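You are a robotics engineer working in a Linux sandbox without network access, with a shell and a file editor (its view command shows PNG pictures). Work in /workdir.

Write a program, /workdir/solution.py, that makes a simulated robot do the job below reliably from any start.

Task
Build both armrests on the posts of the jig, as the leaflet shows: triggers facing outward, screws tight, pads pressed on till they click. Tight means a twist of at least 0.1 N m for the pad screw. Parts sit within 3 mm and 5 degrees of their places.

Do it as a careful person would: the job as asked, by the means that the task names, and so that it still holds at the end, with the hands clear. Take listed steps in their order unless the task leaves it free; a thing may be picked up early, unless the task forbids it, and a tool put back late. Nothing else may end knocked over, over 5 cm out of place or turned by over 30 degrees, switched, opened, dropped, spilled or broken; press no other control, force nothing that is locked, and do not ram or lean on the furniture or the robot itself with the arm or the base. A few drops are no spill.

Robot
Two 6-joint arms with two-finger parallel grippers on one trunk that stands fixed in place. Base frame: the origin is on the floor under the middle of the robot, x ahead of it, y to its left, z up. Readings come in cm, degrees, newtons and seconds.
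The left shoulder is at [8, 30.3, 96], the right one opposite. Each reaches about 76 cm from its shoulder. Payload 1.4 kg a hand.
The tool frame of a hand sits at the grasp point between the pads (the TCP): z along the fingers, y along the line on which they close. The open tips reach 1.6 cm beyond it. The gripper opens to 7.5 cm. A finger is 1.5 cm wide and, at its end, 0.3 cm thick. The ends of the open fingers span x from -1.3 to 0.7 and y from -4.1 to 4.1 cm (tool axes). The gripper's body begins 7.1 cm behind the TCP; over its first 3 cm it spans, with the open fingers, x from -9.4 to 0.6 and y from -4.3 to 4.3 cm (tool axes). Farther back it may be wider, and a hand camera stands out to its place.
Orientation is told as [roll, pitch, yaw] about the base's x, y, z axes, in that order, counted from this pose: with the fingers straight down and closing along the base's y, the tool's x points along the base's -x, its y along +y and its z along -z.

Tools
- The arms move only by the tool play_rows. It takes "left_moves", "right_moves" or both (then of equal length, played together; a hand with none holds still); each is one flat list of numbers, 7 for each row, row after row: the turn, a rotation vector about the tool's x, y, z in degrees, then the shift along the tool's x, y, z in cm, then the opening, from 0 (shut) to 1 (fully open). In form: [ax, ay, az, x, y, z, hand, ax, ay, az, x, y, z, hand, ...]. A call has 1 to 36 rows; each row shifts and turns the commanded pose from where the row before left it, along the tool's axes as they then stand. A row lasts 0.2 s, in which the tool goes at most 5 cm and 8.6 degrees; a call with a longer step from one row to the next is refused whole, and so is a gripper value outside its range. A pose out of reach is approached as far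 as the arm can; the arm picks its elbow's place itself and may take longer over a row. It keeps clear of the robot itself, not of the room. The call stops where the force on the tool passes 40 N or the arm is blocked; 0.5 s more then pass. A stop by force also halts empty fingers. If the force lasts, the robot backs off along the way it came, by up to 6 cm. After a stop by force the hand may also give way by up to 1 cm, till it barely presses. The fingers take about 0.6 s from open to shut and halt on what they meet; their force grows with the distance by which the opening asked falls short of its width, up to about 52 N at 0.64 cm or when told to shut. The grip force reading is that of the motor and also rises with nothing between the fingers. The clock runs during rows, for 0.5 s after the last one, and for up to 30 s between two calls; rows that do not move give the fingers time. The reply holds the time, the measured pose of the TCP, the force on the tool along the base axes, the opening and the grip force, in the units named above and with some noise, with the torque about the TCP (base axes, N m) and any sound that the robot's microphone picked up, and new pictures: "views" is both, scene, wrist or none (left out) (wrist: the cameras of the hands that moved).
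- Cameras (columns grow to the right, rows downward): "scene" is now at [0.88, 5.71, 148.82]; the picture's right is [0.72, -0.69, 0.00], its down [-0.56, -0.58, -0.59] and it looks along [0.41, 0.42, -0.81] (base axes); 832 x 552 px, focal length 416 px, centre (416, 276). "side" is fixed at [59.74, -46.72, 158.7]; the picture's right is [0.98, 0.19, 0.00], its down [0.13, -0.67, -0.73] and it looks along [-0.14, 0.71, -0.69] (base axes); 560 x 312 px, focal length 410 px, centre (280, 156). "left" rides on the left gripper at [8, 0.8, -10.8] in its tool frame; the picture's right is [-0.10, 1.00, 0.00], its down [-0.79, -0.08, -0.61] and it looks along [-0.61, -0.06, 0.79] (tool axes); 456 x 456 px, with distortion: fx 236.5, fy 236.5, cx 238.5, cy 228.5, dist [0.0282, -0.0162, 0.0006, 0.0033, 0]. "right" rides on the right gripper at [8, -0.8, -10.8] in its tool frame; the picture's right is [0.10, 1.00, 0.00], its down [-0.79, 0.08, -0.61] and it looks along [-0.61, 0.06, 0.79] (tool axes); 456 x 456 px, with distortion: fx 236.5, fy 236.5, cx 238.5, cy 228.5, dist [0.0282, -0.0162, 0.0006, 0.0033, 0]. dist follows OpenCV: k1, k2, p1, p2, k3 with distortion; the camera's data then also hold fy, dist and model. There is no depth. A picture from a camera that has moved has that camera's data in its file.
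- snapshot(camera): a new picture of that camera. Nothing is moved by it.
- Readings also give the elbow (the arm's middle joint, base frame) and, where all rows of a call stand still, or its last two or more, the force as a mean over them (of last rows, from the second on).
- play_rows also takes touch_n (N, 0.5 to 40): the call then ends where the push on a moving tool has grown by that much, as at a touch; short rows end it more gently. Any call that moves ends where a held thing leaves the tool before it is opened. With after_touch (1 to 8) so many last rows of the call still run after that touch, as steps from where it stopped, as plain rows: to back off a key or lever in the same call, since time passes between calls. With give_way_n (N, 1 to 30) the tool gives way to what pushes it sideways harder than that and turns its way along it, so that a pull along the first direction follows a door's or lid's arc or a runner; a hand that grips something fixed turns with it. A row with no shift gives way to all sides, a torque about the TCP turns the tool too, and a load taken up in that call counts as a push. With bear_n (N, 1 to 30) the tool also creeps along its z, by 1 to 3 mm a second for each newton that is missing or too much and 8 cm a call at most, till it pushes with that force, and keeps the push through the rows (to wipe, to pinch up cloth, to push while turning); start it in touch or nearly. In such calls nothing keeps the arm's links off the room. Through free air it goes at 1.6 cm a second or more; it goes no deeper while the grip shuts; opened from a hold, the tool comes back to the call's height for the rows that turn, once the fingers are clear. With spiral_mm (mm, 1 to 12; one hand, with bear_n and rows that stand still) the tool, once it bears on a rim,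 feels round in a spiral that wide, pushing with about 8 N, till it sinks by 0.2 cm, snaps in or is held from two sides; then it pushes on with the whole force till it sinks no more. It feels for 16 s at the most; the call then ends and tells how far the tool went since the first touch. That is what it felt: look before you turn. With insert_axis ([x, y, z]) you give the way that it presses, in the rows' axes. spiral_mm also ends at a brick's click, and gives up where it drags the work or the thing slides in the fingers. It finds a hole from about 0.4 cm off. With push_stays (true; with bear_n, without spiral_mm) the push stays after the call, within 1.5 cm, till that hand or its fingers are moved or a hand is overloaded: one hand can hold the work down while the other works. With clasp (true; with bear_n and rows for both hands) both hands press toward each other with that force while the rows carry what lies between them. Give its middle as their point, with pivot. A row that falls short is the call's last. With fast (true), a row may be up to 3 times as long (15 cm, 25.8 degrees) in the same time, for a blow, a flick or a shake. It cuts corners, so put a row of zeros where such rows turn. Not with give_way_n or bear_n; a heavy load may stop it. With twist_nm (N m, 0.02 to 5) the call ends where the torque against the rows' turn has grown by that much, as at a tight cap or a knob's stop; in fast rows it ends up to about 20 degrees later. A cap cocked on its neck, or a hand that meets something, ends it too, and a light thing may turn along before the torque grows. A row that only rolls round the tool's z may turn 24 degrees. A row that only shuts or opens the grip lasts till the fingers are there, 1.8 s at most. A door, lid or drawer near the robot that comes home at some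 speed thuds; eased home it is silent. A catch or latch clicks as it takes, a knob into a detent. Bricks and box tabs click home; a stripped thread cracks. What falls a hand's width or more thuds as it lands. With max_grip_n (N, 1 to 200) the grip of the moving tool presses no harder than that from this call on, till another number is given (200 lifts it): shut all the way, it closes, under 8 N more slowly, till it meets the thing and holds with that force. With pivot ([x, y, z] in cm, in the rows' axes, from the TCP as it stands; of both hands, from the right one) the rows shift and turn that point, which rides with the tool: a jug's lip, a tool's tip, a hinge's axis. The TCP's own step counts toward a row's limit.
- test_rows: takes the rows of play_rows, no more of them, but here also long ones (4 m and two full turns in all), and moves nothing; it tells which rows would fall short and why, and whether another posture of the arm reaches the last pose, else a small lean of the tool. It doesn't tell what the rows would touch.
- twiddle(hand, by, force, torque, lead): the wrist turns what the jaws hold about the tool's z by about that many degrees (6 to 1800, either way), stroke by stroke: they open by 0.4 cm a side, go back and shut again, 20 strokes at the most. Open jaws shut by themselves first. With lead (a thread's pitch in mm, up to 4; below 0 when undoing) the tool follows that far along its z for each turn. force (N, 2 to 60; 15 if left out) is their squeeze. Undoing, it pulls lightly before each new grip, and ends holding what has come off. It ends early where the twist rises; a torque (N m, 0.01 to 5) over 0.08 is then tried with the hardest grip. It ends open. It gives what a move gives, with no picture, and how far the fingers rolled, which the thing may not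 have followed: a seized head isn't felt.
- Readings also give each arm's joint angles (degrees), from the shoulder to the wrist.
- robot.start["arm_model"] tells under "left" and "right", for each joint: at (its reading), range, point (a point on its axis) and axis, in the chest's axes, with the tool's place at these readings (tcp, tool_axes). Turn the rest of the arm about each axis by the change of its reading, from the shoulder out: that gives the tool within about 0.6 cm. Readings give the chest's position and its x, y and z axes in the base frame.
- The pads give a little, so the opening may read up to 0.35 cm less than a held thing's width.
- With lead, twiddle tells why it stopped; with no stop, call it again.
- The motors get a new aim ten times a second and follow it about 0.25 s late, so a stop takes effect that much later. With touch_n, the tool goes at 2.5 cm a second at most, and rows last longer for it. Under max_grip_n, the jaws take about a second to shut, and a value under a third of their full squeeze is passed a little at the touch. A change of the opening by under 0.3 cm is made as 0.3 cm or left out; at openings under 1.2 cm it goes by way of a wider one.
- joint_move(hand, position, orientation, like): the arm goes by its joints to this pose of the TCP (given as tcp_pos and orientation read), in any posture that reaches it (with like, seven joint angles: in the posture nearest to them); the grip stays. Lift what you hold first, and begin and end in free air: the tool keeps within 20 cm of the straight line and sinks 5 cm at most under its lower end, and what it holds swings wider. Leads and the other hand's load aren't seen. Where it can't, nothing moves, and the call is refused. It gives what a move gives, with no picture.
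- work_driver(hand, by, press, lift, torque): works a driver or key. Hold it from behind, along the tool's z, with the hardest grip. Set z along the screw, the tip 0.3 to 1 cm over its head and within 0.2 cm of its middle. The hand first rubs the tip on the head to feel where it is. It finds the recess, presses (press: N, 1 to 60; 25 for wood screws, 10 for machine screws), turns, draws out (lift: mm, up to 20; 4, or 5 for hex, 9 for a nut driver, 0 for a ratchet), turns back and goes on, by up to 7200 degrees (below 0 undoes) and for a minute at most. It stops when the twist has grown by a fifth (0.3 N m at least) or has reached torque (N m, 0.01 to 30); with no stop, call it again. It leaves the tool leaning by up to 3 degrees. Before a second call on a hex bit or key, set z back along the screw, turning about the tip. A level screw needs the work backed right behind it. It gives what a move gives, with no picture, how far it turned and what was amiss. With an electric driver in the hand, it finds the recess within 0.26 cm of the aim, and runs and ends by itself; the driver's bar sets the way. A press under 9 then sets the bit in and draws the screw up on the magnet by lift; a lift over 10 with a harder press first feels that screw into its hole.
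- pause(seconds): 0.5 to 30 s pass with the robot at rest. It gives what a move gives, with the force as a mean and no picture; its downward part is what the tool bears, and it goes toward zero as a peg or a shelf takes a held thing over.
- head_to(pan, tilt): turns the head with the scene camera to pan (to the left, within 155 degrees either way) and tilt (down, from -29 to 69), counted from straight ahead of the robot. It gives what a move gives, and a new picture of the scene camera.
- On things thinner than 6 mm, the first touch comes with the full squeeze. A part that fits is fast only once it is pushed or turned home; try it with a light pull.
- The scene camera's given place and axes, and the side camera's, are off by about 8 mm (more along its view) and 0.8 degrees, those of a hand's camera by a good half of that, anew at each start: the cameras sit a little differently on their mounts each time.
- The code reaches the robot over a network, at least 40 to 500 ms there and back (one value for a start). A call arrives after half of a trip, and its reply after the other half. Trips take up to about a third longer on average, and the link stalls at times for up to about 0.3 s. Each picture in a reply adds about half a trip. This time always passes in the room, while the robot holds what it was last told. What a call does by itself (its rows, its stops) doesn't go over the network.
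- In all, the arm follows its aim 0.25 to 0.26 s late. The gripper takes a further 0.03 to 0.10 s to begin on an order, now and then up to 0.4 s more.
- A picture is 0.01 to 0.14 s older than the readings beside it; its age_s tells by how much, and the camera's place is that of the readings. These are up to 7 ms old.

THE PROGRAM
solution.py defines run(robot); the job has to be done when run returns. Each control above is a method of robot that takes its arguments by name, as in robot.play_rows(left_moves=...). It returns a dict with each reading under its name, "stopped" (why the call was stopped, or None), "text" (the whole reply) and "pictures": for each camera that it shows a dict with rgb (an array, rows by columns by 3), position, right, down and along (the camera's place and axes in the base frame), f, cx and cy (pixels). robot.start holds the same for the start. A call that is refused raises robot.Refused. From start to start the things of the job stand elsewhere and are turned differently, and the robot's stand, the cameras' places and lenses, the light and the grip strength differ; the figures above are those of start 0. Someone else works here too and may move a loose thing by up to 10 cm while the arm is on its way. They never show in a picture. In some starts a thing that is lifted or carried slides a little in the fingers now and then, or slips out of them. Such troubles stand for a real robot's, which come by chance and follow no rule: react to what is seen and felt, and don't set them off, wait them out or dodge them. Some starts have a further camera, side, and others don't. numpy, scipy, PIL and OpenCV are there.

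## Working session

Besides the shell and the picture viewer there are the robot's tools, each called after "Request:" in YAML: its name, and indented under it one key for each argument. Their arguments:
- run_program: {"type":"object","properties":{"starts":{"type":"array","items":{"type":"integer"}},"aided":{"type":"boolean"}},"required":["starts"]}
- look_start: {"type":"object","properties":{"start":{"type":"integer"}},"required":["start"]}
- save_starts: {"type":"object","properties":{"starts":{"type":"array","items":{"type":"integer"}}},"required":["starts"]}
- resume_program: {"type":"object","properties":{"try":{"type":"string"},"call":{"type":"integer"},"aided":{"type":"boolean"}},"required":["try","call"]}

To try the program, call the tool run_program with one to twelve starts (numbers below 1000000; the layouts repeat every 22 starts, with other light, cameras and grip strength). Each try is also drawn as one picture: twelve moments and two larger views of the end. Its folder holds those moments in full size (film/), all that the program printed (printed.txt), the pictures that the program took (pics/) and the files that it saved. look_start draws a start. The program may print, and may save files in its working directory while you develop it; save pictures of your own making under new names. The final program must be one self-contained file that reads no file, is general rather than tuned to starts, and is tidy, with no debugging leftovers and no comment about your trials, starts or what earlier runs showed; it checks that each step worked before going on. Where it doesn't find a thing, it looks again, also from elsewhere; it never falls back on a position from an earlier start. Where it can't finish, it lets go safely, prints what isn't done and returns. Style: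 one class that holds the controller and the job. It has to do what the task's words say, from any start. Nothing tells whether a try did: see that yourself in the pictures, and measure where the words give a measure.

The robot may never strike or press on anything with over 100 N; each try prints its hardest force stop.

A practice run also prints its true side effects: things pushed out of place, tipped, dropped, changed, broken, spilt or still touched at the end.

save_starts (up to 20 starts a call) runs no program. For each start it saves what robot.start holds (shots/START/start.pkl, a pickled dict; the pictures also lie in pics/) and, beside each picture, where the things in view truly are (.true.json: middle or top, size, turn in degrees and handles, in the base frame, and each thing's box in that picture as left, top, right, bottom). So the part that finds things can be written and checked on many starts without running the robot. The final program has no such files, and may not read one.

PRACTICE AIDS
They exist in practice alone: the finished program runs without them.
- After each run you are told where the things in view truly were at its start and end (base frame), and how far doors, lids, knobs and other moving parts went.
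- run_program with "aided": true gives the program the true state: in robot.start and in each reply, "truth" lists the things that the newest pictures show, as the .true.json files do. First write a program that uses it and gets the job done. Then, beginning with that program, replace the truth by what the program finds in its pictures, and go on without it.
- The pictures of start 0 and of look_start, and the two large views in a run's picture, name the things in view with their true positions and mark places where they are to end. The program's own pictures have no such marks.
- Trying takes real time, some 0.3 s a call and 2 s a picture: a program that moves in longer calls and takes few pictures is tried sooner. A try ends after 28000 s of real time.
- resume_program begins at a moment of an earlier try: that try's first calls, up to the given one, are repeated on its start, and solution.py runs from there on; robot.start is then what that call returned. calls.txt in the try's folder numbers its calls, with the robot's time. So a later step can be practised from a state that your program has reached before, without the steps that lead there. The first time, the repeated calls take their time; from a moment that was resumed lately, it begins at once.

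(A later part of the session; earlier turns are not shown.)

```bash
cd /workdir; cat off2.py sm.py sim.py mo.py; grep -h "^[0-9]* END" runs/064_*/notes.txt; grep -n "column\|col'" runs/064_start33/notes.txt | cut -c1-220 | head -20
```

```text
from dv import *
import devb
class R: start={}
def load(state): return Dev(R,state)
def restore(D,L,i,cams):
    """put D into the state at log index i, with pictures from neighbouring snapshots"""
    for h,a in D.arms.items():
        s=L[i][3][h];a.read=s['read'];a.slack=s['slack'];a.base=s['base'];a.width=s['width'];a.offset=s['offset']
    D.reply={'pictures':{k:v for j in cams for k,v in L[j][2]['pictures'].items()}}
def pairs(L): return [i for i in range(1,len(L)-1) if L[i][0]==L[i+1][0]=='snapshot' and L[i-1][0]!='snapshot']
def view_at(D,L,i):
    restore(D,L,i,[i]);n=[k for k in L[i][2]['pictures'] if k in('left','right')][0]
    return D.views(D.arms[n])[0]
def loadrun(run,state):
    f=sorted(glob.glob('runs/%s/state_%s*.pkl'%(run,state)))[0];D=load(f);D.out=sys.stdout
    return D,pickle.load(open('runs/%s/log.pkl'%run,'rb'))
import sys,glob,re
# compact summary of runs
for d in sorted(sum((glob.glob('runs/%s'%a) or glob.glob('runs/%s_*'%a) for a in sys.argv[1:]),[]),key=lambda d:(d[:8],int(d.split('start')[-1]))):
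    out=[];L=open(d+'/notes.txt').read().split('\n');m0=0;dips=0
    for k,l in enumerate(L):
        w=l.split()
        if len(w)<2 or not w[0].isdigit(): continue
        n=w[0]
        if w[1]=='MOVE':
            m0=int(n);dips=0;arm='L' if ' left ' in l else 'R'
            if ' None ' in l: out.append('%s>%s'%(w[2][:2],'~'*(' True ' in l)))
        elif w[1] in('probed','bit','pad'): dips+=1
        elif w[1]=='INSERTED':
            sh,a,b=[float(x) for x in re.findall(r'-?[\d.]+',l.split(w[2])[1])[:3]]
            odd=sh<(0.5 if w[2]=='screw' else 0.75) or a>dict(screw=.2,pad=.2).get(w[2],.11)
            out.append('%s%s%d/%d%s'%(w[2][:2],arm,dips,int(n)-m0,'(@%s %.2f %.2f %.2f)'%(n,sh,a,b) if odd else ''));dips=0
        elif w[1]=='TIGHT': out.append('T%d'%dips);dips=0
        elif w[1]=='rubbed': out.append('r')
        elif w[1]=='GATHER': out.append('G')
        elif w[1]=='NARROW': out.append('N@'+n)
        elif w[1]=='tipped': out.append('tip@'+n)
        elif w[1]=='TROUBLE': out.append('\n   !!%s %s\n  '%(n,' '.join(w[2:])[:90]))
        elif w[1]=='!!' and w[3]!='None' : out.append('stop@%s(%s)'%(n,' '.join(w[3:])[15:70]))
        elif w[1]=='!!' and 'click' not in l: out.append('%s@%s'%(w[-1].strip("']"),n))
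        elif w[1]=='CHECKPOINT' and w[2]=='inventory': out.append('inv%s'%n)
        elif w[1]=='FAILED': out.append('\n   FAILED@%s %s'%(n,' / '.join(x.strip() for x in L[k+1:] if x.strip() and not x[0].isdigit() and '^' not in x and '~' not in x)[-260:]))
        elif w[1] in('HALTED','DONE','GAVEUP'): out.append(w[1])
        elif w[1]=='END': out.append('@'+' '.join([n]+w[2:]))
    print(d[5:].replace('_start','_')+':',*out)
# offline run of the planner alone, with ideal handling
from lay import *
import time
def parts(D):
    out=[]
    for t in D.truth:
        k=KIND.get(t['name'])
        if k in RESTS:
            if k=='screw' and t['centre'][2]>74.5 and t['tilt']>40: continue
            b=body(k,flat(*t['centre'][:2],t['yaw'] or 0)@RESTS[k][int(k=='screw' and t['tilt']>120)][0]);b.loose=b.sure=True;b.score=1;out.append(b)
    return out
class Sim(Dev):
    def note(s,*a,**k):
        if a[0]=='MOVE': s.story.append('%s%s%s%.1f'%(a[1][:2],a[3][0].upper(),'=' if a[5] else '~' if a[6] else '>',a[4]))
        if a[0]=='GATHER': s.story.append('G')
    def look_at(s,t): return None,t
    def rider(s,*a): return 0
    def survey(s): pass
    def locate(s,*a,**k): return True
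    def pick(s,arm,t,g): s.now=t;s.picked.append((t.kind,arm.name,t.pose.copy(),g))
    def put_down(s,arm,pose): s.now.pose=pose
    def insert(s,arm,seat,rel):
        t=s.now;t.pose=t.usual=seat.host.pose@shift(z=seat.part.stand)@seat.offset;t.loose=False;seat.post.parts[seat.name]=t
def setup(s,jitter=0,seed=0):
    D=scene(s);D.__class__=Sim;D.things+=parts(D);D.story=[];D.picked=[]
    D.posts=[Record(side=side,parts={},plan={},driven={},tight=set()) for side in (1,-1)]
    for post,kind in itertools.product(D.posts,('column','plate')):
        seat=D.seats(kind,post)[0];post.plan[kind]=body(kind,seat.host.pose@seat.offset)
    return D
def play(D):
    for kind in STEPS:
        n=0
        while D.open_seats(kind):
            if not D.loose(kind):
                seat=D.open_seats(kind)[0];t=body(kind,seat.host.pose@seat.offset);seat.post.parts[seat.name]=t;D.things.append(t);D.story.append('('+kind[:2]+')');continue
            try: D.mount(kind)
            except Trouble as e:
                t=max(D.loose(kind),key=lambda t:t.tries);D.story.append('!!%s %s'%(e,fmt(t.pose[:2,3])));n+=1
                if t.tries>2 or n>3: D.forget(t)
if __name__=='__main__':
    for s in map(int,sys.argv[1:]):
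        t0=time.time();D=setup(s);play(D);print(s,*D.story,'[%.0fs]'%(time.time()-t0),flush=True)
import sys,glob,cv2
from vis0 import tile
# mo.py cols size run:call ...
F=[f for a in sys.argv[3:] for f in sorted(glob.glob('runs/%s/o%03d_*.jpg'%(a.split(':')[0].replace('_','_start'),int(a.split(':')[1]))))]
tile([cv2.resize(cv2.imread(f),(int(sys.argv[2]),)*2,interpolation=cv2.INTER_AREA) for f in F],int(sys.argv[1]),labels=[f.split('/')[1][9:]+' '+f.split('/')[-1][1:-4] for f in F])
import shutil;shutil.copy('v/a.png','v/b.png')
796 END t=2163 real=2372 cpu=215
1528 END t=3847 real=4505 cpu=350
783 END t=2190 real=2347 cpu=169
901 END t=2143 real=2417 cpu=218
601 END t=1991 real=1843 cpu=262
767 END t=1891 real=2030 cpu=175
836 END t=2430 real=2565 cpu=227
882 END t=4846 real=3518 cpu=463
741 END t=2022 real=2208 cpu=192
206 END t=808 real=727 cpu=117
741 END t=2590 real=2246 cpu=347
1254 END t=5030 real=4505 cpu=512
13:27 stock [50 -2.07] [('pad', 47, 40, 0.74), ('pad', 47, -41, 0.73), ('col', 30, 15, 0.66), ('col', 57, -20, 0.57), ('pla', 55, 17, 0.83), ('pla', 49, -32, 0.67), ('tri', 35, -8, 0.72), ('tri', 41, -22, 0.7), ('scr', 3
39:58 stock [30 15] [('col', 30, 16, 0.66)]
40:58 MOVE column [30 16] left 3.67 None False [26 40 95 63 81 25] [29 40 94 47 69 85]
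50:72 stock [57 -20] [('col', 57, -20, 0.53)]
51:72 MOVE column [57 -20] right 2.23 (1, 'column') False [21 60 57 62 137 87] [40 47 76 18 120 33]
73:99 INSERTED column 0.78 [0.06 -0.02]
76:102 stock [35 5.88] [('col', 40, 5, 0.54)]
77:102 MOVE column [40 5.21] left 3.76 None False [26 50 78 55 66 82] [50 36 104 58 106 -41]
90:117 TROUBLE the column is not in the fingers
173:245 TROUBLE no column was found
251:364 TROUBLE no column was found
373:554 TROUBLE no column was found
446:658 TROUBLE no column was found
524:776 TROUBLE no column was found
597:882 TROUBLE no column was found
```

```bash
cd /workdir; cat > t5.py <<'E'
from off2 import *
D,L=loadrun('064_start33','0099') if glob.glob('runs/064_start33/state_0099*') else loadrun('064_start33','01')
print([ (t.kind,t.pose[:2,3].round(1)) for t in D.things if t.kind=='column'])
i=[k for k in range(99,104) if L[k][2].get('pictures')];print(i,[list(L[k][2]['pictures']) for k in i])
v=view_at(D,L,102)
print(world(v.camera)[:3,3])
known=[t for t in D.things if not(t.loose and norm(t.pose[:2,3]-[35,5.9])<13)]
F=detect(v,'column',known,np.array([35,5.9,82]),13,4,9)
its=[]
for s,p in F:
    p2,sh=recognise(v,'column',p,known);print(s,p[:2,3],yaw_of(p),p2[:2,3],yaw_of(p2),sh);its.append(body('column',p2))
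old=[t for t in D.things if t.kind=='column' and t.loose][0]
p2,sh=recognise(v,'column',old.pose,known);print('old',old.pose[:2,3],yaw_of(old.pose),p2[:2,3],yaw_of(p2),sh)
a=overlay(v,its[:1],sc=1.3);b=overlay(v,[body('column',p2)],sc=1.3)
c=cv2.cvtColor(cv2.resize(np.uint8(255*likeness(v.colour,'column')),a.shape[1::-1]),cv2.COLOR_GRAY2BGR)
cv2.imwrite('v/b.png',np.hstack([a,b,c]))
E
ls runs/064_start33/state* | head -8; python3 t5.py
```

```text
runs/064_start33/state_0025.pkl
runs/064_start33/state_0035.pkl
runs/064_start33/state_0070.pkl
runs/064_start33/state_0099.pkl
runs/064_start33/state_0117.pkl
runs/064_start33/state_0186.pkl
runs/064_start33/state_0245.pkl
runs/064_start33/state_0306.pkl
[('column', array([35.4,  5.9])), ('column', array([55.4,  5. ]))]
[99, 102, 103] [['left'], ['left'], ['left']]
[ 35.39  15.09 107.61]
0.5344752073287964 [39.4  5.1] 153.0 [39.29  5.  ] 149.10915452212842 0.45161290322580644
old [35.39  5.88] -30.00000000000003 [35.17  6.11] -30.89284553383325 0.19148936170212766
```

View /workdir/v/b.png

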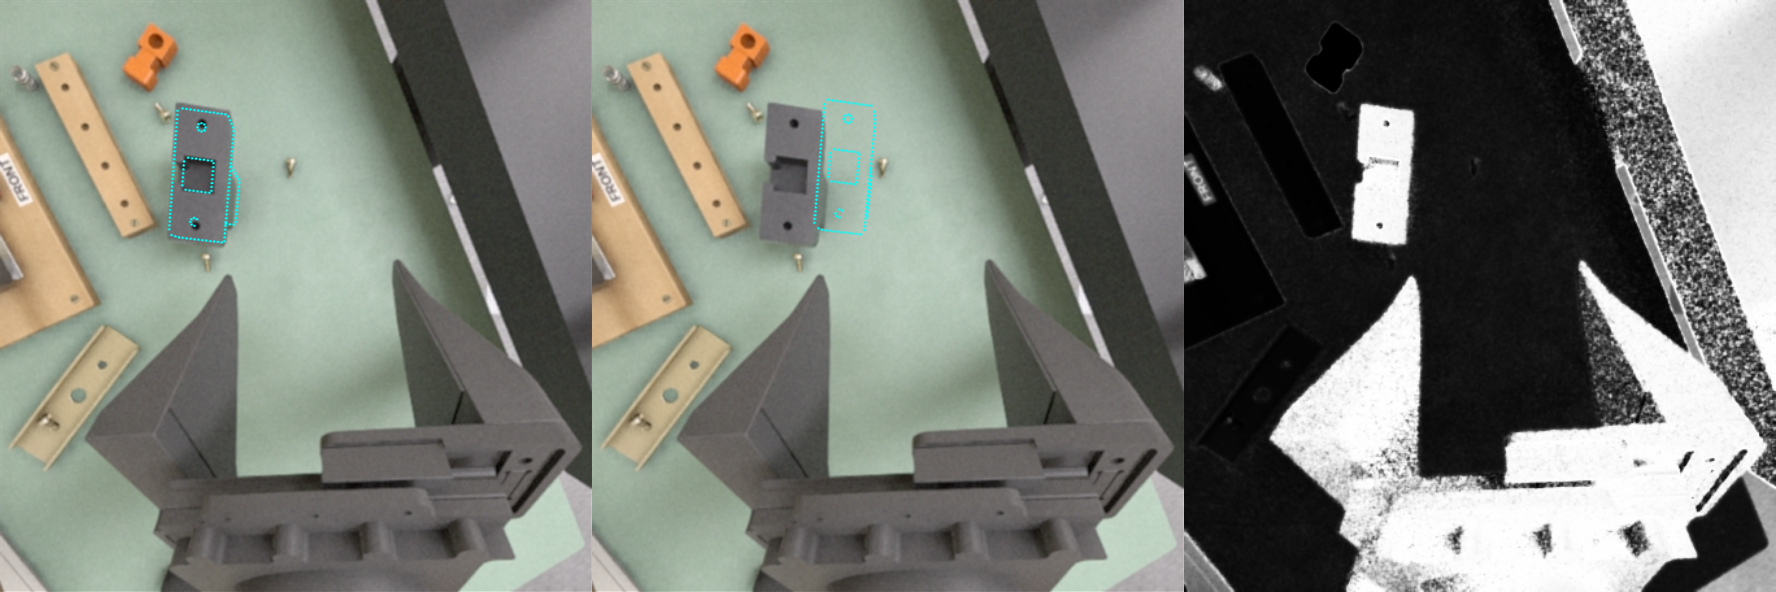

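```bash
cd /workdir; cat >> t5.py <<'E'
for k in (58,72,99,102,103,108,110,115,117,120):
    for t in L[k][2].get('truth',[]):
        if t['name']=='arm column' and L[k][2].get('pictures'): print(k,t['centre'],t['yaw'],t.get('tilt'))
print([ (t['centre'],t['yaw']) for t in L[0][2]['truth'] if 'jig' in t['name'] or 'column' in t['name']],D.jig.pose[:2,3])
v2=view_at(D,L,103)
a=overlay(v,[D.jig]+its[:1]+[t for t in D.things if t.kind in('trigger','plate')],sc=1.5);b=overlay(v2,[D.jig]+its[:1],sc=1.5)
cv2.imwrite('v/b.png',np.hstack([a,b]))
E
python3 t5.py; sed -n '/^102 stock/,/^117 TROUBLE/p' runs/064_start33/notes.txt | cut -c1-200
```

```text
[('column', array([35.4,  5.9])), ('column', array([55.4,  5. ]))]
[99, 102, 103] [['left'], ['left'], ['left']]
[ 35.39  15.09 107.61]
0.5344752073287964 [39.4  5.1] 153.0 [39.29  5.  ] 149.10915452212842 0.45161290322580644
old [35.39  5.88] -30.00000000000003 [35.17  6.11] -30.89284553383325 0.19148936170212766
58 [30.5, 14.5, 78.2] -87.0 0
58 [57.6, -20.6, 78.2] 26.0 0
72 [35.6, 5.2, 78.2] -30.0 0
72 [57.6, -20.6, 78.2] 26.0 0
99 [35.6, 5.2, 78.2] -30.0 0
99 [55.6, 4.0, 81.7] 90.0 0
102 [35.6, 5.2, 78.2] -30.0 0
102 [55.6, 4.0, 81.7] 90.0 0
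103 [35.6, 5.2, 78.2] -30.0 0
103 [55.6, 4.0, 81.7] 90.0 0
120 [29.9, 8.4, 75.8] -14.0 87
120 [55.6, 4.0, 81.7] 90.0 0
[([30.5, 14.5, 78.2], -87.0), ([57.6, -20.6, 78.2], 26.0)] [55.42 -2.05]
102 stock [35 5.88] [('col', 40, 5, 0.54)]
102 MOVE column [40 5.21] left 3.76 None False [26 50 78 55 66 82] [50 36 104 58 106 -41]
103 pre-grasp [0.54] [-0.13 0.06 0.00] [-0.01 -0.01 0.01 0.00 -0.01 -0.01]
105   settle [0.20 -0.17 -1.70 1.46 -0.13 -0.31] [26 49 76 58 64 80]
106   settle [-0.34 0.18 -1.67 2.53 1.26 -0.47] [26 49 76 56 64 80]
107   settle [-0.04 0.06 -1.60 2.06 0.09 -0.52] [26 49 76 58 64 80]
108   settle [-0.17 0.14 -1.57 2.42 0.82 -1.00] [26 49 77 56 64 81]
109   settle [-0.18 0.14 -1.57 2.42 0.80 -0.95] [26 49 77 56 64 81]
110   settle [-0.17 0.17 -1.55 2.32 0.69 -0.76] [26 49 77 56 64 81]
111   settle [-0.48 0.39 -1.47 2.36 0.78 -0.50] [26 50 75 57 64 80]
112   settle [0.35 -1.29 6.20 -9.03 -1.66 3.49] [28 56 80 54 73 79]
113   settle [0.94 -1.30 4.79 -6.80 -4.20 1.97] [27 55 79 56 70 80]
114   settle [0.39 -0.31 0.59 -1.18 -0.11 0.24] [26 50 79 55 67 80]
116 gripped [0.03 -0.02 -0.07 -0.21 0.59 -0.22] 0.00 38.90
117 TROUBLE the column is not in the fingers
```

View /workdir/v/b.png

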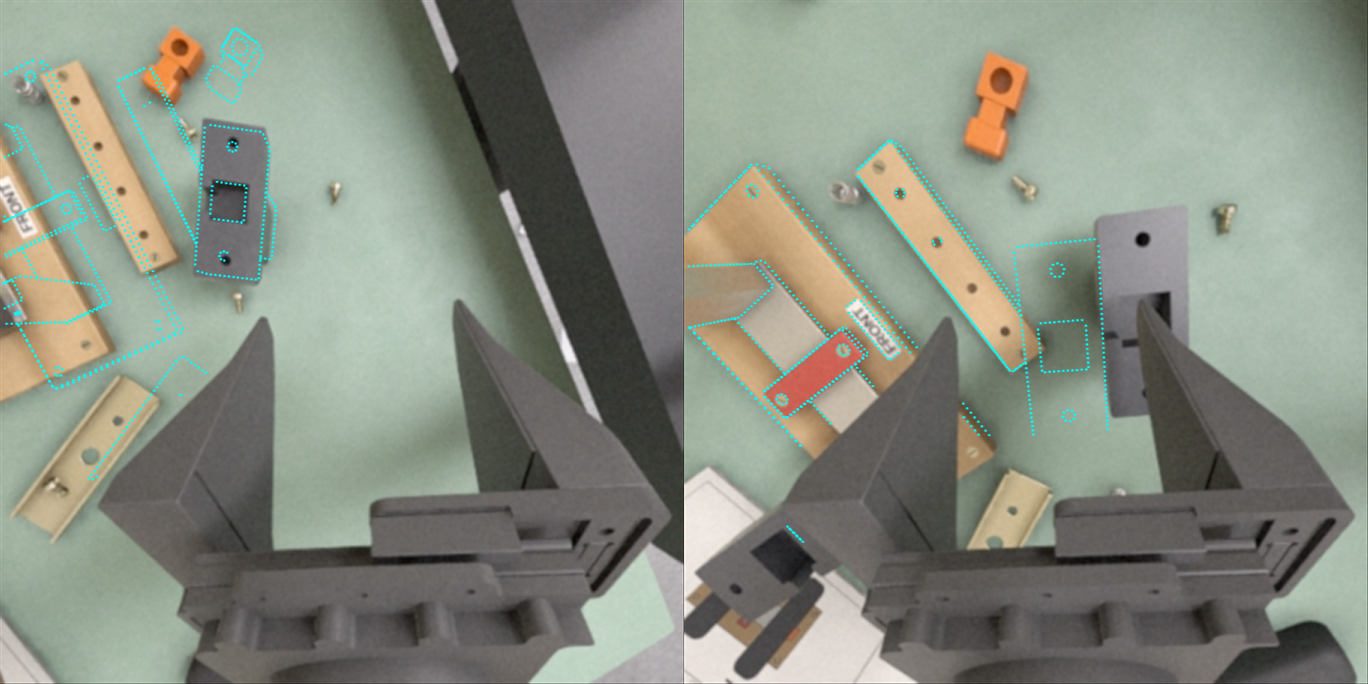

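```bash
cd /workdir; cat > t6.py <<'E'
from off2 import *
L=pickle.load(open('runs/064_start33/log.pkl','rb'))
for k in (100,101,102,103):
    c,a,d,s=L[k];print(k,c,[ (n,len(v)//7) if 'moves' in n else (n,v) for n,v in a.items()],d['time_s'],s['left']['read'],s['left']['aim'],{n:p.get('age_s') for n,p in d.get('pictures',{}).items()})
print(L[102][2]['text'][:900])
print(np.array(L[102][1]['left_moves']).reshape(-1,7)[-12:])
p=L[102][2]['pictures']['left'];print({k:v for k,v in p.items() if k!='rgb'})
E
python3 t6.py
```

```text
100 play_rows [('right_moves', 36)] 376.9 [-2.02 74.34 30.93 64.82 15.81 46.72] [-2.02 75.19 29.11 66.12 15.89 46.71] {}
101 play_rows [('right_moves', 1)] 377.7 [-2.02 74.34 30.93 64.82 15.81 46.72] [-2.02 75.19 29.11 66.12 15.89 46.71] {}
102 play_rows [('left_moves', 15), ('views', 'wrist')] 381.2 [ 4.39 29.79 88.07 83.46 58.29 71.21] [ 4.06 30.72 85.59 85.08 58.37 70.35] {'left': 0.074}
103 play_rows [('left_moves', 11), ('views', 'wrist')] 388.1 [23.27 46.71 74.29 67.4  64.48 80.81] [23.02 46.83 75.36 67.21 64.23 80.8 ] {'left': 0.067}
time_s: 381.2
left_tcp_pos: [36.19, 15.36, 95.25]
left_orientation: [13.2, 35.5, 77.2]
left_wrist_force: [-3.0, 0.8, -2.1]
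left_mean force: [-3.29, 0.36, -1.41]
left_moment: [-0.02, -0.01, 0.02]
left_opening: 7.47
left_grasp_force: 0.2
left_joint angles: [4.4, 29.8, 0.0, 88.1, 83.5, 58.3, 71.2]
left_elbow: [21.1, 28.81, 118.91]
right_tcp_pos: [-9.41, -68.78, 109.54]
right_orientation: [-1.2, -37.5, -110.7]
right_wrist_force: [-0.1, -1.3, 1.6]
right_mean force: [0.01, -1.01, 1.0]
right_moment: [-0.03, 0.0, 0.01]
right_opening: 4.66
right_grasp_force: 0.1
right_joint angles: [-111.3, 11.3, 0.0, 70.5, 60.6, 90.9, -0.5]
right_elbow: [3.4, -36.7, 121.88]
left joints allow a turn about the tool's z of: [80.0, -40.0]
chest position: [-0.02, -0.0, 96.0]
chest axes: [[1.0, 0.0, 0.0], [0.0, 1.0, 0.0], [0.0, 0.0, 1.0]]
head pan, tilt: [-5.7, 54.9]
[[-5.2  -2.91 -5.63  1.64  1.91 -0.06  1.  ]
 [-5.27 -3.1  -5.37  1.47  2.45 -0.05  1.  ]
 [-5.31 -3.32 -5.09  1.2   2.95  0.03  1.  ]
 [-5.31 -3.56 -4.8   0.87  3.37  0.19  1.  ]
 [-5.28 -3.81 -4.5   0.48  3.69  0.41  1.  ]
 [-0.99 -0.73 -0.81  0.02  0.7   0.13  1.  ]
 [ 0.    0.    0.   -0.   -0.    0.    1.  ]
 [ 0.    0.    0.   -0.   -0.    0.    1.  ]
 [ 0.32  0.29  0.19 -0.21 -0.31  0.03  1.  ]
 [ 0.    0.    0.    0.    0.    0.    1.  ]
 [ 0.    0.    0.    0.    0.    0.    1.  ]
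 [ 0.    0.    0.    0.    0.    0.    1.  ]]
{'position': array([ 37.8 ,  14.7 , 108.63]), 'right': array([-0.9 ,  0.42,  0.13]), 'down': array([0.43, 0.9 , 0.01]), 'along': array([-0.11,  0.07, -0.99]), 'f': 236.5, 'cx': 238.5, 'cy': 228.5, 'fy': 236.5, 'dist': array([ 0.03, -0.02,  0.  ,  0.  ,  0.  ]), 'model': 'radial', 'age_s': 0.074}
```

```bash
cd /workdir; cat > t6.py <<'E'
from off2 import *
D,L=loadrun('064_start33','0099')
v=view_at(D,L,102);arm=D.arms['left']
v.hand.sigma=[3,3,3,8,8,8]
its=[D.jig]+[t for t in D.things if t.kind in('trigger','plate','column') and t.loose]
best=[]
for j in range(6):
  for s in(-7,7):
    q=D.joints(arm).copy();q[j]+=s
    v.hand.step=to_step(inv(v.hand.pose)@forward(arm,q))
    r=fit([(v,i) for i in its],its,(12,10,8,6,4,3,2,2),12);best.append((r[:,0]@r[:,1]/r[:,0].sum(),world(v.hand)))
sh,P=max(best,key=first);print(sh,inverse(arm,P)-D.joints(arm),arm.offset)
print(np.array(L[102][1]['left_moves']).reshape(-1,7)[:4])
E
python3 t6.py
```

```text
0.8261933904528764 [ 0.81 -0.54  4.36  1.38  0.86  1.18] [ 3.22  0.15 -0.3  -5.85  1.4   0.91]
[[-4.85 -2.53 -6.28  1.46  0.28  0.3   1.  ]
 [-4.99 -2.62 -6.09  1.64  0.79  0.13  1.  ]
 [-5.1  -2.75 -5.87  1.7   1.34  0.01  1.  ]
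 [-5.2  -2.91 -5.63  1.64  1.91 -0.06  1.  ]]
```

```bash
cd /workdir; cat > t6.py <<'E'
from off2 import *
for d in sorted(glob.glob('runs/064_*')):
    L=pickle.load(open(d+'/log.pkl','rb'));n=0
    for k in range(1,len(L)-1):
        c,a,r,s=L[k]
        if c!='play_rows' or r['stopped']: continue
        h='left' if 'left_moves' in a else 'right'
        dev=s[h]['read']-s[h]['aim']
        if h+'_moves' not in L[k+1][1] and 'left_tcp_pos' in L[k+1][2]:
            ch=L[k+1][3][h]['read']-s[h]['read'];n+=1
            if abs(ch).max()>0.25 and s[h]['aim'][0]>-100: print(d[5:],k,h,'later',ch,'dev',dev,'aim',s[h]['aim'].round(),L[k+1][0],len(a[h+'_moves'])//7)
        elif 'views' in a and abs(dev[:3]).max()>1.6: print(d[5:],k,h,'VIEW dev',dev,'aim',s[h]['aim'].round(),len(a[h+'_moves'])//7)
    sn=[l for l in L if l[0]=='snapshot'][0]
print(sn[2].keys(),n)
E
python3 t6.py | cut -c1-220 | head -50
```

```text
064_start23 40 right VIEW dev [-0.1   1.89 -3.25  1.52 -0.    0.11] aim [-8. 61. 40. 74. 69. 26.] 28
064_start23 572 right later [-0.01 -0.01  0.48 -0.4  -0.   -0.  ] dev [ 0.01 -3.03 -2.1  -7.39  0.13 -0.07] aim [32. 43. 67. 24. 89. -0.] pause 2
064_start23 574 right later [ 0.01 -0.01  0.53 -0.39  0.    0.  ] dev [ 0.01 -3.38 -1.86 -7.45  0.16 -0.07] aim [32. 44. 68. 23. 89. -0.] pause 1
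064_start23 576 right later [ 0.01  0.    0.03 -0.06 -0.85 -1.37] dev [-0.06 -3.6  -1.83 -7.22 -0.32 -1.11] aim [32. 44. 69. 22. 89. -0.] pause 1
064_start23 603 right later [ 0.07  0.01  0.35 -0.31 -0.01  0.01] dev [-0.15 -2.74 -2.22 -6.89 -0.24 -0.07] aim [35. 29. 89. 16. 86. -4.] pause 2
064_start23 605 right later [-0.02 -0.01  0.49 -0.5   0.04 -0.  ] dev [-0.03 -2.98 -2.26 -6.68 -0.24  0.01] aim [35. 29. 90. 15. 86. -4.] pause 1
064_start23 607 right later [-0.01  0.    0.38 -0.45 -0.31 -0.38] dev [-0.04 -3.1  -2.15 -6.73 -0.2   0.01] aim [35. 29. 90. 14. 86. -4.] pause 1
064_start23 609 right later [-0.05 -0.07  0.14 -0.1  -0.67 -0.7 ] dev [-0.03 -3.12 -2.03 -7.03 -0.64 -0.46] aim [35. 29. 91. 14. 86. -4.] pause 1
064_start23 642 right later [-0.02  0.04  0.28 -0.26  0.04 -0.01] dev [ 0.05 -2.76 -2.66 -6.45  0.15 -0.04] aim [20. 28. 91. 14. 90. -1.] pause 1
064_start23 644 right later [ 0.03  0.05  0.32 -0.24  0.06  0.  ] dev [ 0.04 -2.85 -2.59 -6.45  0.19 -0.04] aim [20. 28. 91. 14. 90. -1.] pause 1
064_start23 646 right later [-0.07  0.06 -0.03 -0.04 -0.62 -0.81] dev [ 0.06 -2.95 -2.54 -6.34 -0.12 -0.66] aim [20. 29. 92. 13. 90. -1.] pause 1
064_start23 675 right later [ 0.03 -0.01  0.35 -0.44  0.1   0.01] dev [-0.   -2.58 -1.87 -7.1  -0.15 -0.  ] aim [ 23.  14. 108.  11.  90.  -0.] pause 2
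064_start23 677 right later [-0.01  0.01  0.35 -0.37 -0.   -0.  ] dev [-0.01 -2.78 -2.01 -6.96 -0.06 -0.01] aim [ 23.  14. 109.  11.  90.  -0.] pause 1
064_start23 681 right later [-0.03 -0.04  0.11 -0.18 -0.4  -0.39] dev [-0.03 -2.81 -1.92 -7.01 -0.06 -0.01] aim [ 23.  14. 110.  10.  90.  -0.] pause 1
064_start23 683 right later [ 0.01  0.02  0.   -0.05 -0.29 -0.41] dev [-0.07 -2.89 -1.95 -7.07 -0.57 -0.49] aim [ 23.  14. 110.   9.  90.  -0.] pause 1
064_start23 685 right later [ 0.02 -0.01  0.04 -0.06 -0.35 -0.61] dev [-0.01 -3.09 -2.15 -7.97 -1.16 -1.39] aim [ 23.  15. 110.  10.  90.  -0.] pause 1
064_start24 20 right VIEW dev [-0.01 -0.88  1.93 -1.18  0.2  -0.01] aim [  33.   51.   36.   79.   88. -106.] 16
064_start24 585 right later [-0.02  0.03  0.34 -0.87  0.04  0.02] dev [-0.14 -3.31 -2.25 -5.76  0.04 -0.16] aim [32. 42. 71. 21. 91.  4.] pause 2
064_start24 587 right later [ 0.02  1.27  0.61 -0.88 -0.09  0.12] dev [-0.21 -3.47 -1.86 -6.95  0.07 -0.16] aim [32. 42. 71. 20. 91.  4.] pause 1
064_start24 623 right later [-0.01  1.08  1.08 -1.34  0.27 -0.08] dev [ 0.07 -2.89 -2.36 -6.61  0.31 -0.16] aim [33. 44. 67. 25. 93.  5.] pause 2
064_start24 749 right later [ 0.05  0.81  1.09 -0.28 -0.16  0.25] dev [-0.04 -2.95 -2.45 -6.74  0.21 -0.17] aim [33. 43. 69. 23. 92.  3.] pause 2
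064_start24 756 right later [-0.    0.01 -0.31  0.06 -0.03 -0.02] dev [-0.07  1.9   1.27  4.44 -0.17  0.03] aim [33. 41. 53. 24. 92.  5.] play_rows 8
064_start24 815 right later [-0.01  1.06  1.12 -1.32  0.28 -0.07] dev [ 0.06 -3.17 -1.89 -6.69  0.28 -0.12] aim [33. 46. 61. 31. 92.  5.] pause 2
064_start24 876 right later [-0.13  0.93  1.25 -1.42  0.31 -0.07] dev [ 0.1  -3.44 -1.54 -6.48  0.18 -0.  ] aim [33. 48. 57. 34. 92.  5.] pause 2
064_start24 987 right later [-0.    0.92  1.11 -0.84  0.32  0.01] dev [ 0.01 -2.98 -2.78 -5.91  0.05 -0.09] aim [33. 46. 63. 28. 92.  4.] pause 1
064_start24 1081 right later [-0.12  0.02  0.15 -0.26  0.   -0.01] dev [ 0.12 -2.68 -1.95 -6.29  0.32 -0.04] aim [32. 49. 57. 33. 91.  5.] pause 1
064_start24 1287 right later [ 0.05  1.19  0.91 -1.22  0.14  0.04] dev [-0.04 -2.88 -2.94 -5.69  0.1  -0.04] aim [33. 45. 65. 26. 92.  5.] pause 2
064_start24 1289 right later [ 0.01 -0.1   0.27 -0.24  0.01 -0.  ] dev [-0.04 -2.22 -2.73 -6.31  0.22  0.05] aim [33. 45. 67. 24. 92.  5.] pause 1
064_start24 1362 right later [ 0.02  0.96  1.29 -1.53  0.23  0.02] dev [-0.11 -3.19 -1.97 -6.63  0.21 -0.27] aim [33. 45. 64. 27. 92.  5.] pause 2
064_start24 1456 right later [ 0.04  0.86  0.53  0.41 -0.14 -0.01] dev [-0.23 -3.12 -2.09 -6.36  0.03 -0.25] aim [33. 45. 65. 26. 91.  3.] pause 2
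064_start24 1493 right later [-0.01  1.12  0.95 -1.05  0.23  0.04] dev [ 0.04 -3.36 -2.07 -6.15  0.08 -0.  ] aim [33. 49. 55. 36. 93.  6.] pause 1
064_start25 5 left VIEW dev [-0.59  0.62 -1.73  1.02  0.28 -0.44] aim [-9. 43. 58. 71. 78. 52.] 26
064_start25 17 right VIEW dev [-0.07 -1.05  3.02 -1.8  -0.2   0.11] aim [  52.   62.   37.   50.   89. -111.] 11
064_start25 443 left VIEW dev [ 0.32 -0.24 -1.7   1.19 -0.42  0.64] aim [ 23.  62.  56.  39. 105.  24.] 11
064_start25 560 left later [-0.04  0.11  0.12 -0.06  0.04  0.31] dev [ 0.01 -2.73 -2.06 -7.69 -0.41  0.22] aim [ -5.  21. 103.  10.  86.  -6.] pause 1
064_start25 587 left later [ 0.04  0.22  0.32 -0.41 -0.03 -0.01] dev [ 0.05 -2.28 -2.05 -6.85  0.09  0.03] aim [ -2.   6. 118.  11.  97.   1.] pause 2
064_start25 589 left later [ 0.08  0.04  0.35 -0.54  0.94  0.62] dev [ 0.13 -2.4  -2.22 -6.59  0.07  0.04] aim [ -2.   7. 118.   9.  97.   1.] pause 1
064_start25 614 left later [ 0.05  0.23  0.21 -0.3   0.04  0.04] dev [-0.11 -2.52 -2.43 -7.24 -0.12  0.06] aim [11. 23. 99. 13. 91. -3.] pause 2
064_start25 616 left later [ 0.04  0.06  0.49 -0.58  1.01  1.89] dev [-0.08 -2.47 -2.77 -6.91 -0.12  0.06] aim [ 11.  23. 100.  11.  91.  -3.] pause 1
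064_start25 643 left later [-0.01  0.12  0.36 -0.41  0.   -0.01] dev [-0.19 -2.23 -2.36 -6.94 -0.18 -0.01] aim [ 13.   8. 117.   9.  92.  -2.] pause 2
064_start25 645 left later [-0.03  0.07  0.33 -0.52  0.43  0.33] dev [-0.17 -2.44 -2.37 -6.81 -0.18  0.  ] aim [ 13.   8. 118.   8.  92.  -2.] pause 1
064_start25 647 left later [0.   0.   0.02 0.01 0.19 0.49] dev [-0.22 -2.62 -2.17 -7.13  0.37  0.51] aim [ 13.   8. 118.   8.  92.  -2.] pause 1
064_start25 681 left VIEW dev [-0.01  1.42 -1.74  2.38  1.1  -0.56] aim [-18.  47.  61.  50. 109. -77.] 21
064_start27 68 right VIEW dev [ 0.58 -1.37  1.76 -0.75  0.36  0.23] aim [ 15.  56.  40.  54.  78. 101.] 2
064_start27 434 right VIEW dev [ 0.05  0.8  -1.79  1.35 -0.1   0.13] aim [ 11.  62.  54.  63.  95. -89.] 30
064_start27 680 right later [-0.04  0.04  0.29 -0.23  0.03 -0.06] dev [ 0.02 -3.06 -1.79 -7.27  0.05  0.1 ] aim [32. 43. 65. 26. 90.  1.] pause 2
064_start27 682 right later [ 0.03 -0.02  0.53 -0.44  0.01  0.01] dev [-0.06 -3.07 -2.03 -7.02  0.03  0.03] aim [32. 43. 66. 25. 90.  1.] pause 1
064_start27 684 right later [-0.   -0.12  0.1   0.12 -1.53 -2.68] dev [-0.05 -3.16 -2.11 -6.94  0.03  0.03] aim [32. 43. 67. 24. 90.  1.] pause 1
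064_start27 709 right later [ 0.01  0.05  0.33 -0.32 -0.01  0.03] dev [ 0.03 -2.65 -2.02 -6.63 -0.31  0.06] aim [35. 30. 85. 20. 85. -2.] pause 2
064_start27 711 right later [ 0.03  0.14  0.29 -0.37  0.03  0.05] dev [ 0.02 -2.96 -2.01 -6.5  -0.33  0.09] aim [35. 30. 86. 19. 85. -2.] pause 1Traceback (most recent call last):
  File "/workdir/t6.py", line 12, in <module>
    elif 'views' in a and abs(dev[:3]).max()>1.6: print(d[5:],k,h,'VIEW dev',dev,'aim',s[h]['aim'].round(),len(a[h+'_moves'])//7)
                                                  ~~~~~^^^^^^^^^^^^^^^^^^^^^^^^^^^^^^^^^^^^^^^^^^^^^^^^^^^^^^^^^^^^^^^^^^^^^^^^^^
BrokenPipeError: [Errno 32] Broken pipe
```

```bash
cd /workdir; cat slips.py; python3 slips.py 58 2>&1 | cut -c1-230 | tail -40; ls runs | sed 's/_start.*//' | uniq -c | tail -8 | tr '\n' ' '
```

```text
from off2 import *
from multiprocessing import Pool
def one(run):
    try: L=pickle.load(open(run+'/log.pkl','rb'))
    except Exception: return []
    out=[]
    for i in range(2,len(L)):
        c,k,d,st=L[i];s=d.get('stopped') or ''
        if 'left the tool' in s:
            h='left' if 'left hand' in s else 'right';held=L[i-1][3].get(h,{}).get('held') or st[h]['held']
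            j=i-1
            while j>0 and not ('max_grip_n' in L[j][1]): j-=1
            if 'max_grip_n' in k: j=i
            p,p0=np.array(d[h+'_tcp_pos']),np.array(L[j][2].get(h+'_tcp_pos',[0,0,0]))
            out.append('%s %s +%dcalls t=%.1f moved %.0f z=%.0f'%(run[5:].replace('_start','_'),held,i-j,d['time_s']-L[j][2].get('time_s',0),norm(p-p0),p[2]))
    return out
if __name__=='__main__':
    runs=[r for r in sorted(glob.glob('runs/0[4-9]*')) if int(r[5:8])>=int(sys.argv[1])]
    print(len(runs),' | '.join(sum(Pool(4).map(one,runs),[])))
27 060_12 screw +2calls t=5.8 moved 10 z=81 | 060_14 None +0calls t=0.0 moved 0 z=76 | 060_18 plate +2calls t=6.1 moved 23 z=94 | 060_7 column +1calls t=2.2 moved 4 z=86 | 060_7 plate +2calls t=5.4 moved 18 z=90 | 060_7 pad +1call
      1 057       1 058       1 059      10 060       1 061       1 062       1 063      12 064 
```

```bash
cd /workdir; cat > t6.py <<'E'
import glob,re,numpy as np,collections
S=collections.defaultdict(list);M=[]
for f in sorted(glob.glob('runs/06[2-4]_*/notes.txt')):
    kind=None;seq=[]
    for l in open(f):
        w=l.split()
        if len(w)<2: continue
        if w[1]=='MOVE': kind=w[2]
        if w[1]=='pre-grasp': S[kind].append((max(map(float,re.search(r'\[(.*?)\]',l).group(1).split())),f[5:-10],w[0]))
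        if w[1]=='settle': seq.append((np.linalg.norm([float(x) for x in re.search(r'\[(.*?)\]',l).group(1).split()[:3]]),f[5:-10],w[0]))
        elif seq:
            if len(seq)>2 and max(s[0] for s in seq[2:])>0.55: M.append((seq[0][1:],[round(s[0],2) for s in seq],w[1]))
            seq=[]
for k,v in S.items(): print(k,len(v),np.percentile([x[0] for x in v],[5,25,50]).round(2),sorted(v)[:6])
for m in M: print(*m)
E
python3 t6.py | sed 's/np.float64//g' | cut -c1-260 | head -50
```

```text
screw 70 [0.61 0.78 0.86] [(0.05, '064_start28', '579'), (0.48, '064_start40', '487'), (0.58, '064_start40', '497'), (0.61, '064_start35', '368'), (0.62, '064_start31', '460'), (0.62, '064_start43', '50')]
column 36 [0.7  0.87 0.89] [(0.34, '064_start38', '76'), (0.54, '064_start33', '103'), (0.76, '064_start23', '46'), (0.83, '064_start38', '87'), (0.83, '064_start43', '67'), (0.84, '064_start31', '81')]
trigger 31 [0.85 0.88 0.92] [(0.83, '064_start38', '131'), (0.84, '064_start40', '231'), (0.86, '064_start27', '227'), (0.87, '064_start25', '159'), (0.87, '064_start40', '165'), (0.87, '064_start40', '179')]
spring 20 [0.87 0.9  0.96] [(0.83, '064_start40', '282'), (0.87, '064_start27', '300'), (0.87, '064_start28', '336'), (0.9, '064_start23', '256'), (0.9, '064_start28', '302'), (0.9, '064_start35', '227')]
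plate 24 [0.91 0.95 0.97] [(0.81, '064_start31', '355'), (0.91, '064_start25', '279'), (0.92, '064_start40', '391'), (0.93, '064_start30', '319'), (0.94, '064_start24', '302'), (0.94, '064_start31', '298')]
pad 15 [0.73 0.98 1.  ] [(0.17, '064_start43', '816'), (0.97, '064_start25', '682'), (0.97, '064_start31', '751'), (0.98, '064_start35', '695'), (0.99, '064_start23', '713'), (0.99, '064_start23', '757')]
('063_start19', '685') [(1.03), (0.38), (0.66), (0.19)] measured
('064_start24', '1259') [(0.4), (0.27), (0.56), (0.35)] measured
('064_start28', '112') [(2.11), (2.02), (1.98), (1.98)] measured
('064_start28', '118') [(2.67), (1.98), (1.53), (1.5)] measured
('064_start28', '124') [(1.99), (0.83), (0.74), (0.48)] measured
('064_start30', '85') [(0.63), (0.61), (0.67), (0.11)] gripped
('064_start30', '257') [(0.88), (0.23), (0.56), (0.45), (0.09)] gripped
('064_start33', '105') [(1.72), (1.71), (1.6), (1.59), (1.59), (1.57), (1.59), (6.34), (5.05), (0.77)] gripped
('064_start38', '89') [(0.24), (0.45), (0.79), (0.37), (0.1)] gripped
('064_start43', '81') [(2.1), (0.52), (0.88), (0.4), (0.27), (0.04)] gripped
```

```bash
cd /workdir; python3 slips.py 45 | tr '|' '\n' | cut -c1-100; sed -n '/^103 /,/^135 /p' runs/064_start28/notes.txt | cut -c1-170 | head -50
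```

```text
67 053_7 plate +6calls t=23.0 moved 36 z=80 
 054_9 column +1calls t=1.7 moved 4 z=86 
 056_12 column +1calls t=1.6 moved 4 z=86 
 056_14 None +0calls t=0.0 moved 0 z=76 
 060_12 screw +2calls t=5.8 moved 10 z=81 
 060_14 None +0calls t=0.0 moved 0 z=76 
 060_18 plate +2calls t=6.1 moved 23 z=94 
 060_7 column +1calls t=2.2 moved 4 z=86 
 060_7 plate +2calls t=5.4 moved 18 z=90 
 060_7 pad +1calls t=2.6 moved 4 z=80 
 063_19 screw +160calls t=253.0 moved 27 z=91 
 064_28 None +0calls t=0.0 moved 0 z=76 
 064_28 plate +2calls t=6.0 moved 19 z=91 
 064_35 screw +2calls t=10.6 moved 46 z=79 
 064_43 column +2calls t=5.3 moved 9 z=89
103   settle [0.46 -0.20 -0.33 -0.29 -0.75 -0.11] [37 8.33 139 5.47 59 -43]
104   settle [-0.05 0.08 -0.00 -0.11 0.01 -0.06] [37 9.34 139 3.87 59 -44]
105   settle [0.04 -0.03 0.06 -0.48 -0.26 -0.06] [37 9.34 139 4.42 59 -44]
106 gripped [-0.06 0.05 -0.02 -0.16 -0.48 0.21] 3.74 55.00
111 measured [165 0.49 174 0.41 11 1.00 56 0.71] [0.30 0.08 0.44 -0.84 -4.92 -0.72] [0.03 -0.01 0.09 0.08 0.07 0.12] [0.10 0.10 0.11 0.04 -0.12 0.30] None
112   settle [-0.95 0.14 -1.88 0.75 2.97 -0.20] [35 48 50 50 110 30]
113   settle [-0.93 0.15 -1.79 1.05 3.04 -0.24] [35 47 51 49 110 30]
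114   settle [-0.87 0.18 -1.77 1.52 3.49 -0.18] [35 46 54 47 109 30]
115   settle [-0.84 0.19 -1.78 1.66 3.35 -0.12] [35 46 54 47 109 30]
118 measured [162 0.48 169 0.51 14 1.00 57 0.82] [-0.13 0.00 0.08 -0.12 -3.59 -0.05] [-0.29 0.09 -0.11 -0.20 -0.39 -0.15] [0.01 0.05 0.01 0.04 -0.03 -0.00] None
118 hover [1.90 -0.30 8.59] [7.31 -1.71 0.49]
118   settle [-1.55 0.02 -2.18 1.68 7.32 -0.49] [35 45 55 47 109 30]
119   settle [-0.67 0.18 -1.85 2.22 4.88 0.15] [34 46 53 49 107 30]
120   settle [0.03 0.19 -1.52 2.00 2.86 0.76] [34 47 51 52 106 30]
121   settle [1.16 0.09 -0.94 1.39 0.43 0.90] [34 48 50 55 105 30]
124 measured [165 0.90 175 0.94 4.00 0.25 60 0.70] [0.36 -0.04 0.63 0.09 -2.21 1.10] [0.07 -0.28 -0.26 0.32 -0.06 0.13] [0.05 -0.04 -0.02 -0.09 -0.09 -0.04] None
124 hover [-1.90 -0.44 6.01] [0.60 -0.40 -2.58]
124   settle [1.90 0.44 0.40 0.40 0.60 2.58] [35 49 50 56 104 30]
125   settle [0.62 0.44 0.34 1.35 1.26 1.04] [34 51 46 57 104 31]
126   settle [0.49 0.42 0.37 1.54 0.68 0.87] [33 52 44 59 104 31]
127   settle [0.06 0.34 0.34 1.37 0.83 0.29] [33 54 41 60 104 32]
130 measured [165 0.89 174 0.94 16 0.94 53 0.60] [-0.03 -0.00 0.04 -0.00 0.75 0.07] [0.02 0.03 0.02 0.21 0.07 -0.08] [-0.04 -0.00 0.00 0.03 0.09 0.07] None
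130 hover [-0.06 -0.32 6.01] [0.02 -1.34 -0.49]
130   settle [0.06 0.32 0.40 1.34 0.03 0.49] [33 54 40 61 104 31]
131   settle [-0.12 0.13 0.37 0.37 0.44 0.08] [33 55 38 62 106 32]
132   settle [-0.14 0.14 0.36 0.35 0.44 0.07] [33 55 38 62 106 32]
133   settle [-0.17 0.12 0.33 0.23 0.41 -0.03] [34 56 37 62 106 32]
136 measured [163 0.91 169 0.93 18 0.89 52 0.73] [-0.01 -0.00 0.01 -0.05 0.22 0.03] [0.09 -0.11 0.01 0.09 -0.02 0.03] [0.01 0.00 -0.01 -0.01 -0.00 -0.06] None
136 hover [0.08 -0.24 6.00] [0.08 -0.14 -0.04]
137   probe 0.33 0.10 0 [-0.58 0.03] 0.95
137 probed [0.08 -0.22 5.89] [0.00 0.00]
142   settle [2.02 -1.81 0.24 -2.68 -4.04 -0.32] [33 58 31 71 106 32]
143   settle [2.13 -2.25 -2.64 -1.86 -2.59 -0.01] [33 62 16 80 106 31]
144 TROUBLE the left arm was stopped: out of reach
144   truth col(55.6 14.0 81.7 y90 t0) col(55.7 -0.3 87.7 y-90 t0)
144 CHECKPOINT 0144 t=531 real=444
147   settle [-0.25 -0.15 -0.57 0.53 0.51 -0.21] [58 45 81 14 90 -0.18]
148   settle [-0.05 -0.03 0.21 0.05 -0.63 0.14] [58 46 80 15 89 -0.00]
149   settle [-0.11 0.13 0.11 0.55 -0.41 0.34] [58 46 80 14 89 -0.13]
150   probe 0.29 0.23 0 [0.01 -0.01] 1.26
155 stock [50 6.00] [('pad', 54, 48, 0.73), ('pad', 55, -33, 0.7), ('col', 36, -24, 0.65), ('pla', 49, 32, 0.74), ('pla', 57, -21, 0.64), ('tri', 34, 2, 0.76), ('tri', 38
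155   truth col(55.6 14.0 81.7 y90 t0)
155 CHECKPOINT 0155 t=570 real=479
156 stock [36 -24] [('col', 36, -24, 0.66)]
156 MOVE column [36 -24] left 1.59 (-1, 'column') False [59 52 72 16 90 0.13] [36 46 74 27 113 30]
159 pre-grasp [0.91] [0.39 0.16 0.03] [0.16 -0.02 0.18 -0.15 0.26 0.13]
161   settle [0.26 -0.33 -0.69 -0.18 -0.11 0.04] [58 51 72 17 89 0.21]
162   settle [0.03 -0.17 -0.31 -0.07 0.20 -0.15] [58 51 73 16 90 0.20]
163   settle [-0.05 0.07 -0.08 0.79 0.50 -0.14] [58 51 74 14 89 0.31]
164 gripped [0.11 -0.01 -0.00 0.11 0.93 0.08] 3.74 55.00
```

```bash
cd /workdir; cat > t6.py <<'E'
import glob,re,numpy as np,collections
S=collections.defaultdict(list)
for f in sorted(glob.glob('runs/06[2-4]_*/notes.txt')):
    kind=None;seq=[]
    for l in open(f):
        w=l.split()
        if len(w)<2: continue
        if w[1]=='MOVE': kind=w[2]
        if w[1]=='driver': kind='driver'
        if w[1]=='measured':
            a=[np.array(x.split(),float) for x in re.findall(r'\[(.*?)\]',l)];r=a[0]
            S[kind].append((round((r[0]*r[1]+r[2]*r[3])/max(r[0]+r[2],1),2),int(r[0]),int(r[2]),f[5:-10].replace('start',''),w[0],round(abs(a[1][:3]).max(),2),round(abs(a[1][3:]).max(),1)))
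for k,v in S.items():
    print(k,len(v),np.percentile([x[0] for x in v],[2,5,25,50]).round(2),'steps',np.percentile([x[-2] for x in v],[50,95,99]).round(2),np.percentile([x[-1] for x in v],[50,95,99]).round(1))
    print('   ',*[' '.join(map(str,x))+';' for x in sorted(v)[:7]])
E
python3 t6.py
```

```text
screw 207 [0.6  0.66 0.8  0.87] steps [0.07 0.15 0.2 ] [1.1 2.7 3. ]
    0.0 0 0 064_27 454 0.0 0.0; 0.0 0 0 064_27 457 0.0 0.0; 0.5 0 2 064_30 478 0.02 0.1; 0.59 13 14 064_27 626 0.03 0.2; 0.6 20 5 064_28 472 0.12 0.2; 0.64 16 9 064_27 614 0.24 0.3; 0.64 21 10 063_19 804 0.14 0.7;
column 65 [0.52 0.76 0.84 0.87] steps [0.02 0.39 0.64] [0.2 4.2 4.6]
    0.45 165 174 064_28 111 0.44 4.9; 0.5 162 169 064_28 118 0.13 3.6; 0.58 171 195 064_43 92 0.65 3.8; 0.75 191 161 064_33 82 0.04 4.2; 0.79 180 156 064_27 83 0.02 0.3; 0.79 234 105 064_23 59 0.02 0.2; 0.79 234 105 064_23 62 0.01 0.1;
trigger 108 [0.79 0.8  0.85 0.88] steps [0.01 0.1  0.15] [0.5 1.4 1.9]
    0.77 143 31 064_27 261 0.02 1.5; 0.79 139 35 064_27 292 0.02 1.0; 0.79 140 68 064_25 147 0.02 0.3; 0.8 129 17 064_31 225 0.02 1.0; 0.8 141 33 064_27 257 0.02 0.6; 0.8 142 31 064_27 271 0.01 0.6; 0.81 134 50 064_40 257 0.1 1.0;
spring 70 [0.63 0.66 0.76 0.82] steps [0.1  0.2  0.23] [0.8 2.6 2.7]
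    0.56 19 17 064_43 287 0.12 0.4; 0.62 25 12 064_24 224 0.09 1.5; 0.64 21 12 064_24 234 0.12 1.2; 0.66 22 13 064_35 245 0.07 2.0; 0.66 23 13 064_35 237 0.08 0.6; 0.67 22 17 064_43 269 0.24 1.2; 0.68 22 12 064_24 228 0.08 1.8;
plate 95 [0.75 0.78 0.86 0.89] steps [0.02 0.14 0.19] [0.3 1.3 2.4]
    0.72 109 142 064_40 457 0.04 0.5; 0.73 103 146 064_40 460 0.01 0.1; 0.75 111 156 064_40 445 0.2 2.4; 0.76 110 36 064_40 422 0.08 0.9; 0.77 145 215 064_27 367 0.09 0.9; 0.78 112 150 064_40 450 0.02 0.6; 0.78 143 205 064_23 307 0.0 0.2;
driver 276 [0.84 0.87 0.91 0.93] steps [0.02 0.14 0.22] [0.2 1.3 3.3]
    0.76 194 201 064_30 600 0.67 3.2; 0.8 178 225 064_27 720 0.09 0.4; 0.81 175 197 064_35 508 0.22 0.7; 0.82 181 86 064_27 762 0.04 0.4; 0.82 181 120 064_35 540 0.1 0.5; 0.84 177 211 064_30 595 0.11 0.4; 0.84 184 201 064_31 671 0.03 0.2;
pad 30 [0.76 0.82 0.88 0.92] steps [0.04 0.3  0.34] [0.5 1.7 2.4]
    0.67 155 119 064_25 692 0.34 0.4; 0.82 127 109 064_31 773 0.01 1.2; 0.83 118 103 064_43 793 0.02 0.2; 0.84 123 106 064_23 777 0.03 0.8; 0.84 149 108 064_30 703 0.01 0.6; 0.86 131 118 064_25 704 0.1 1.0; 0.87 125 118 064_27 839 0.04 0.2;
```

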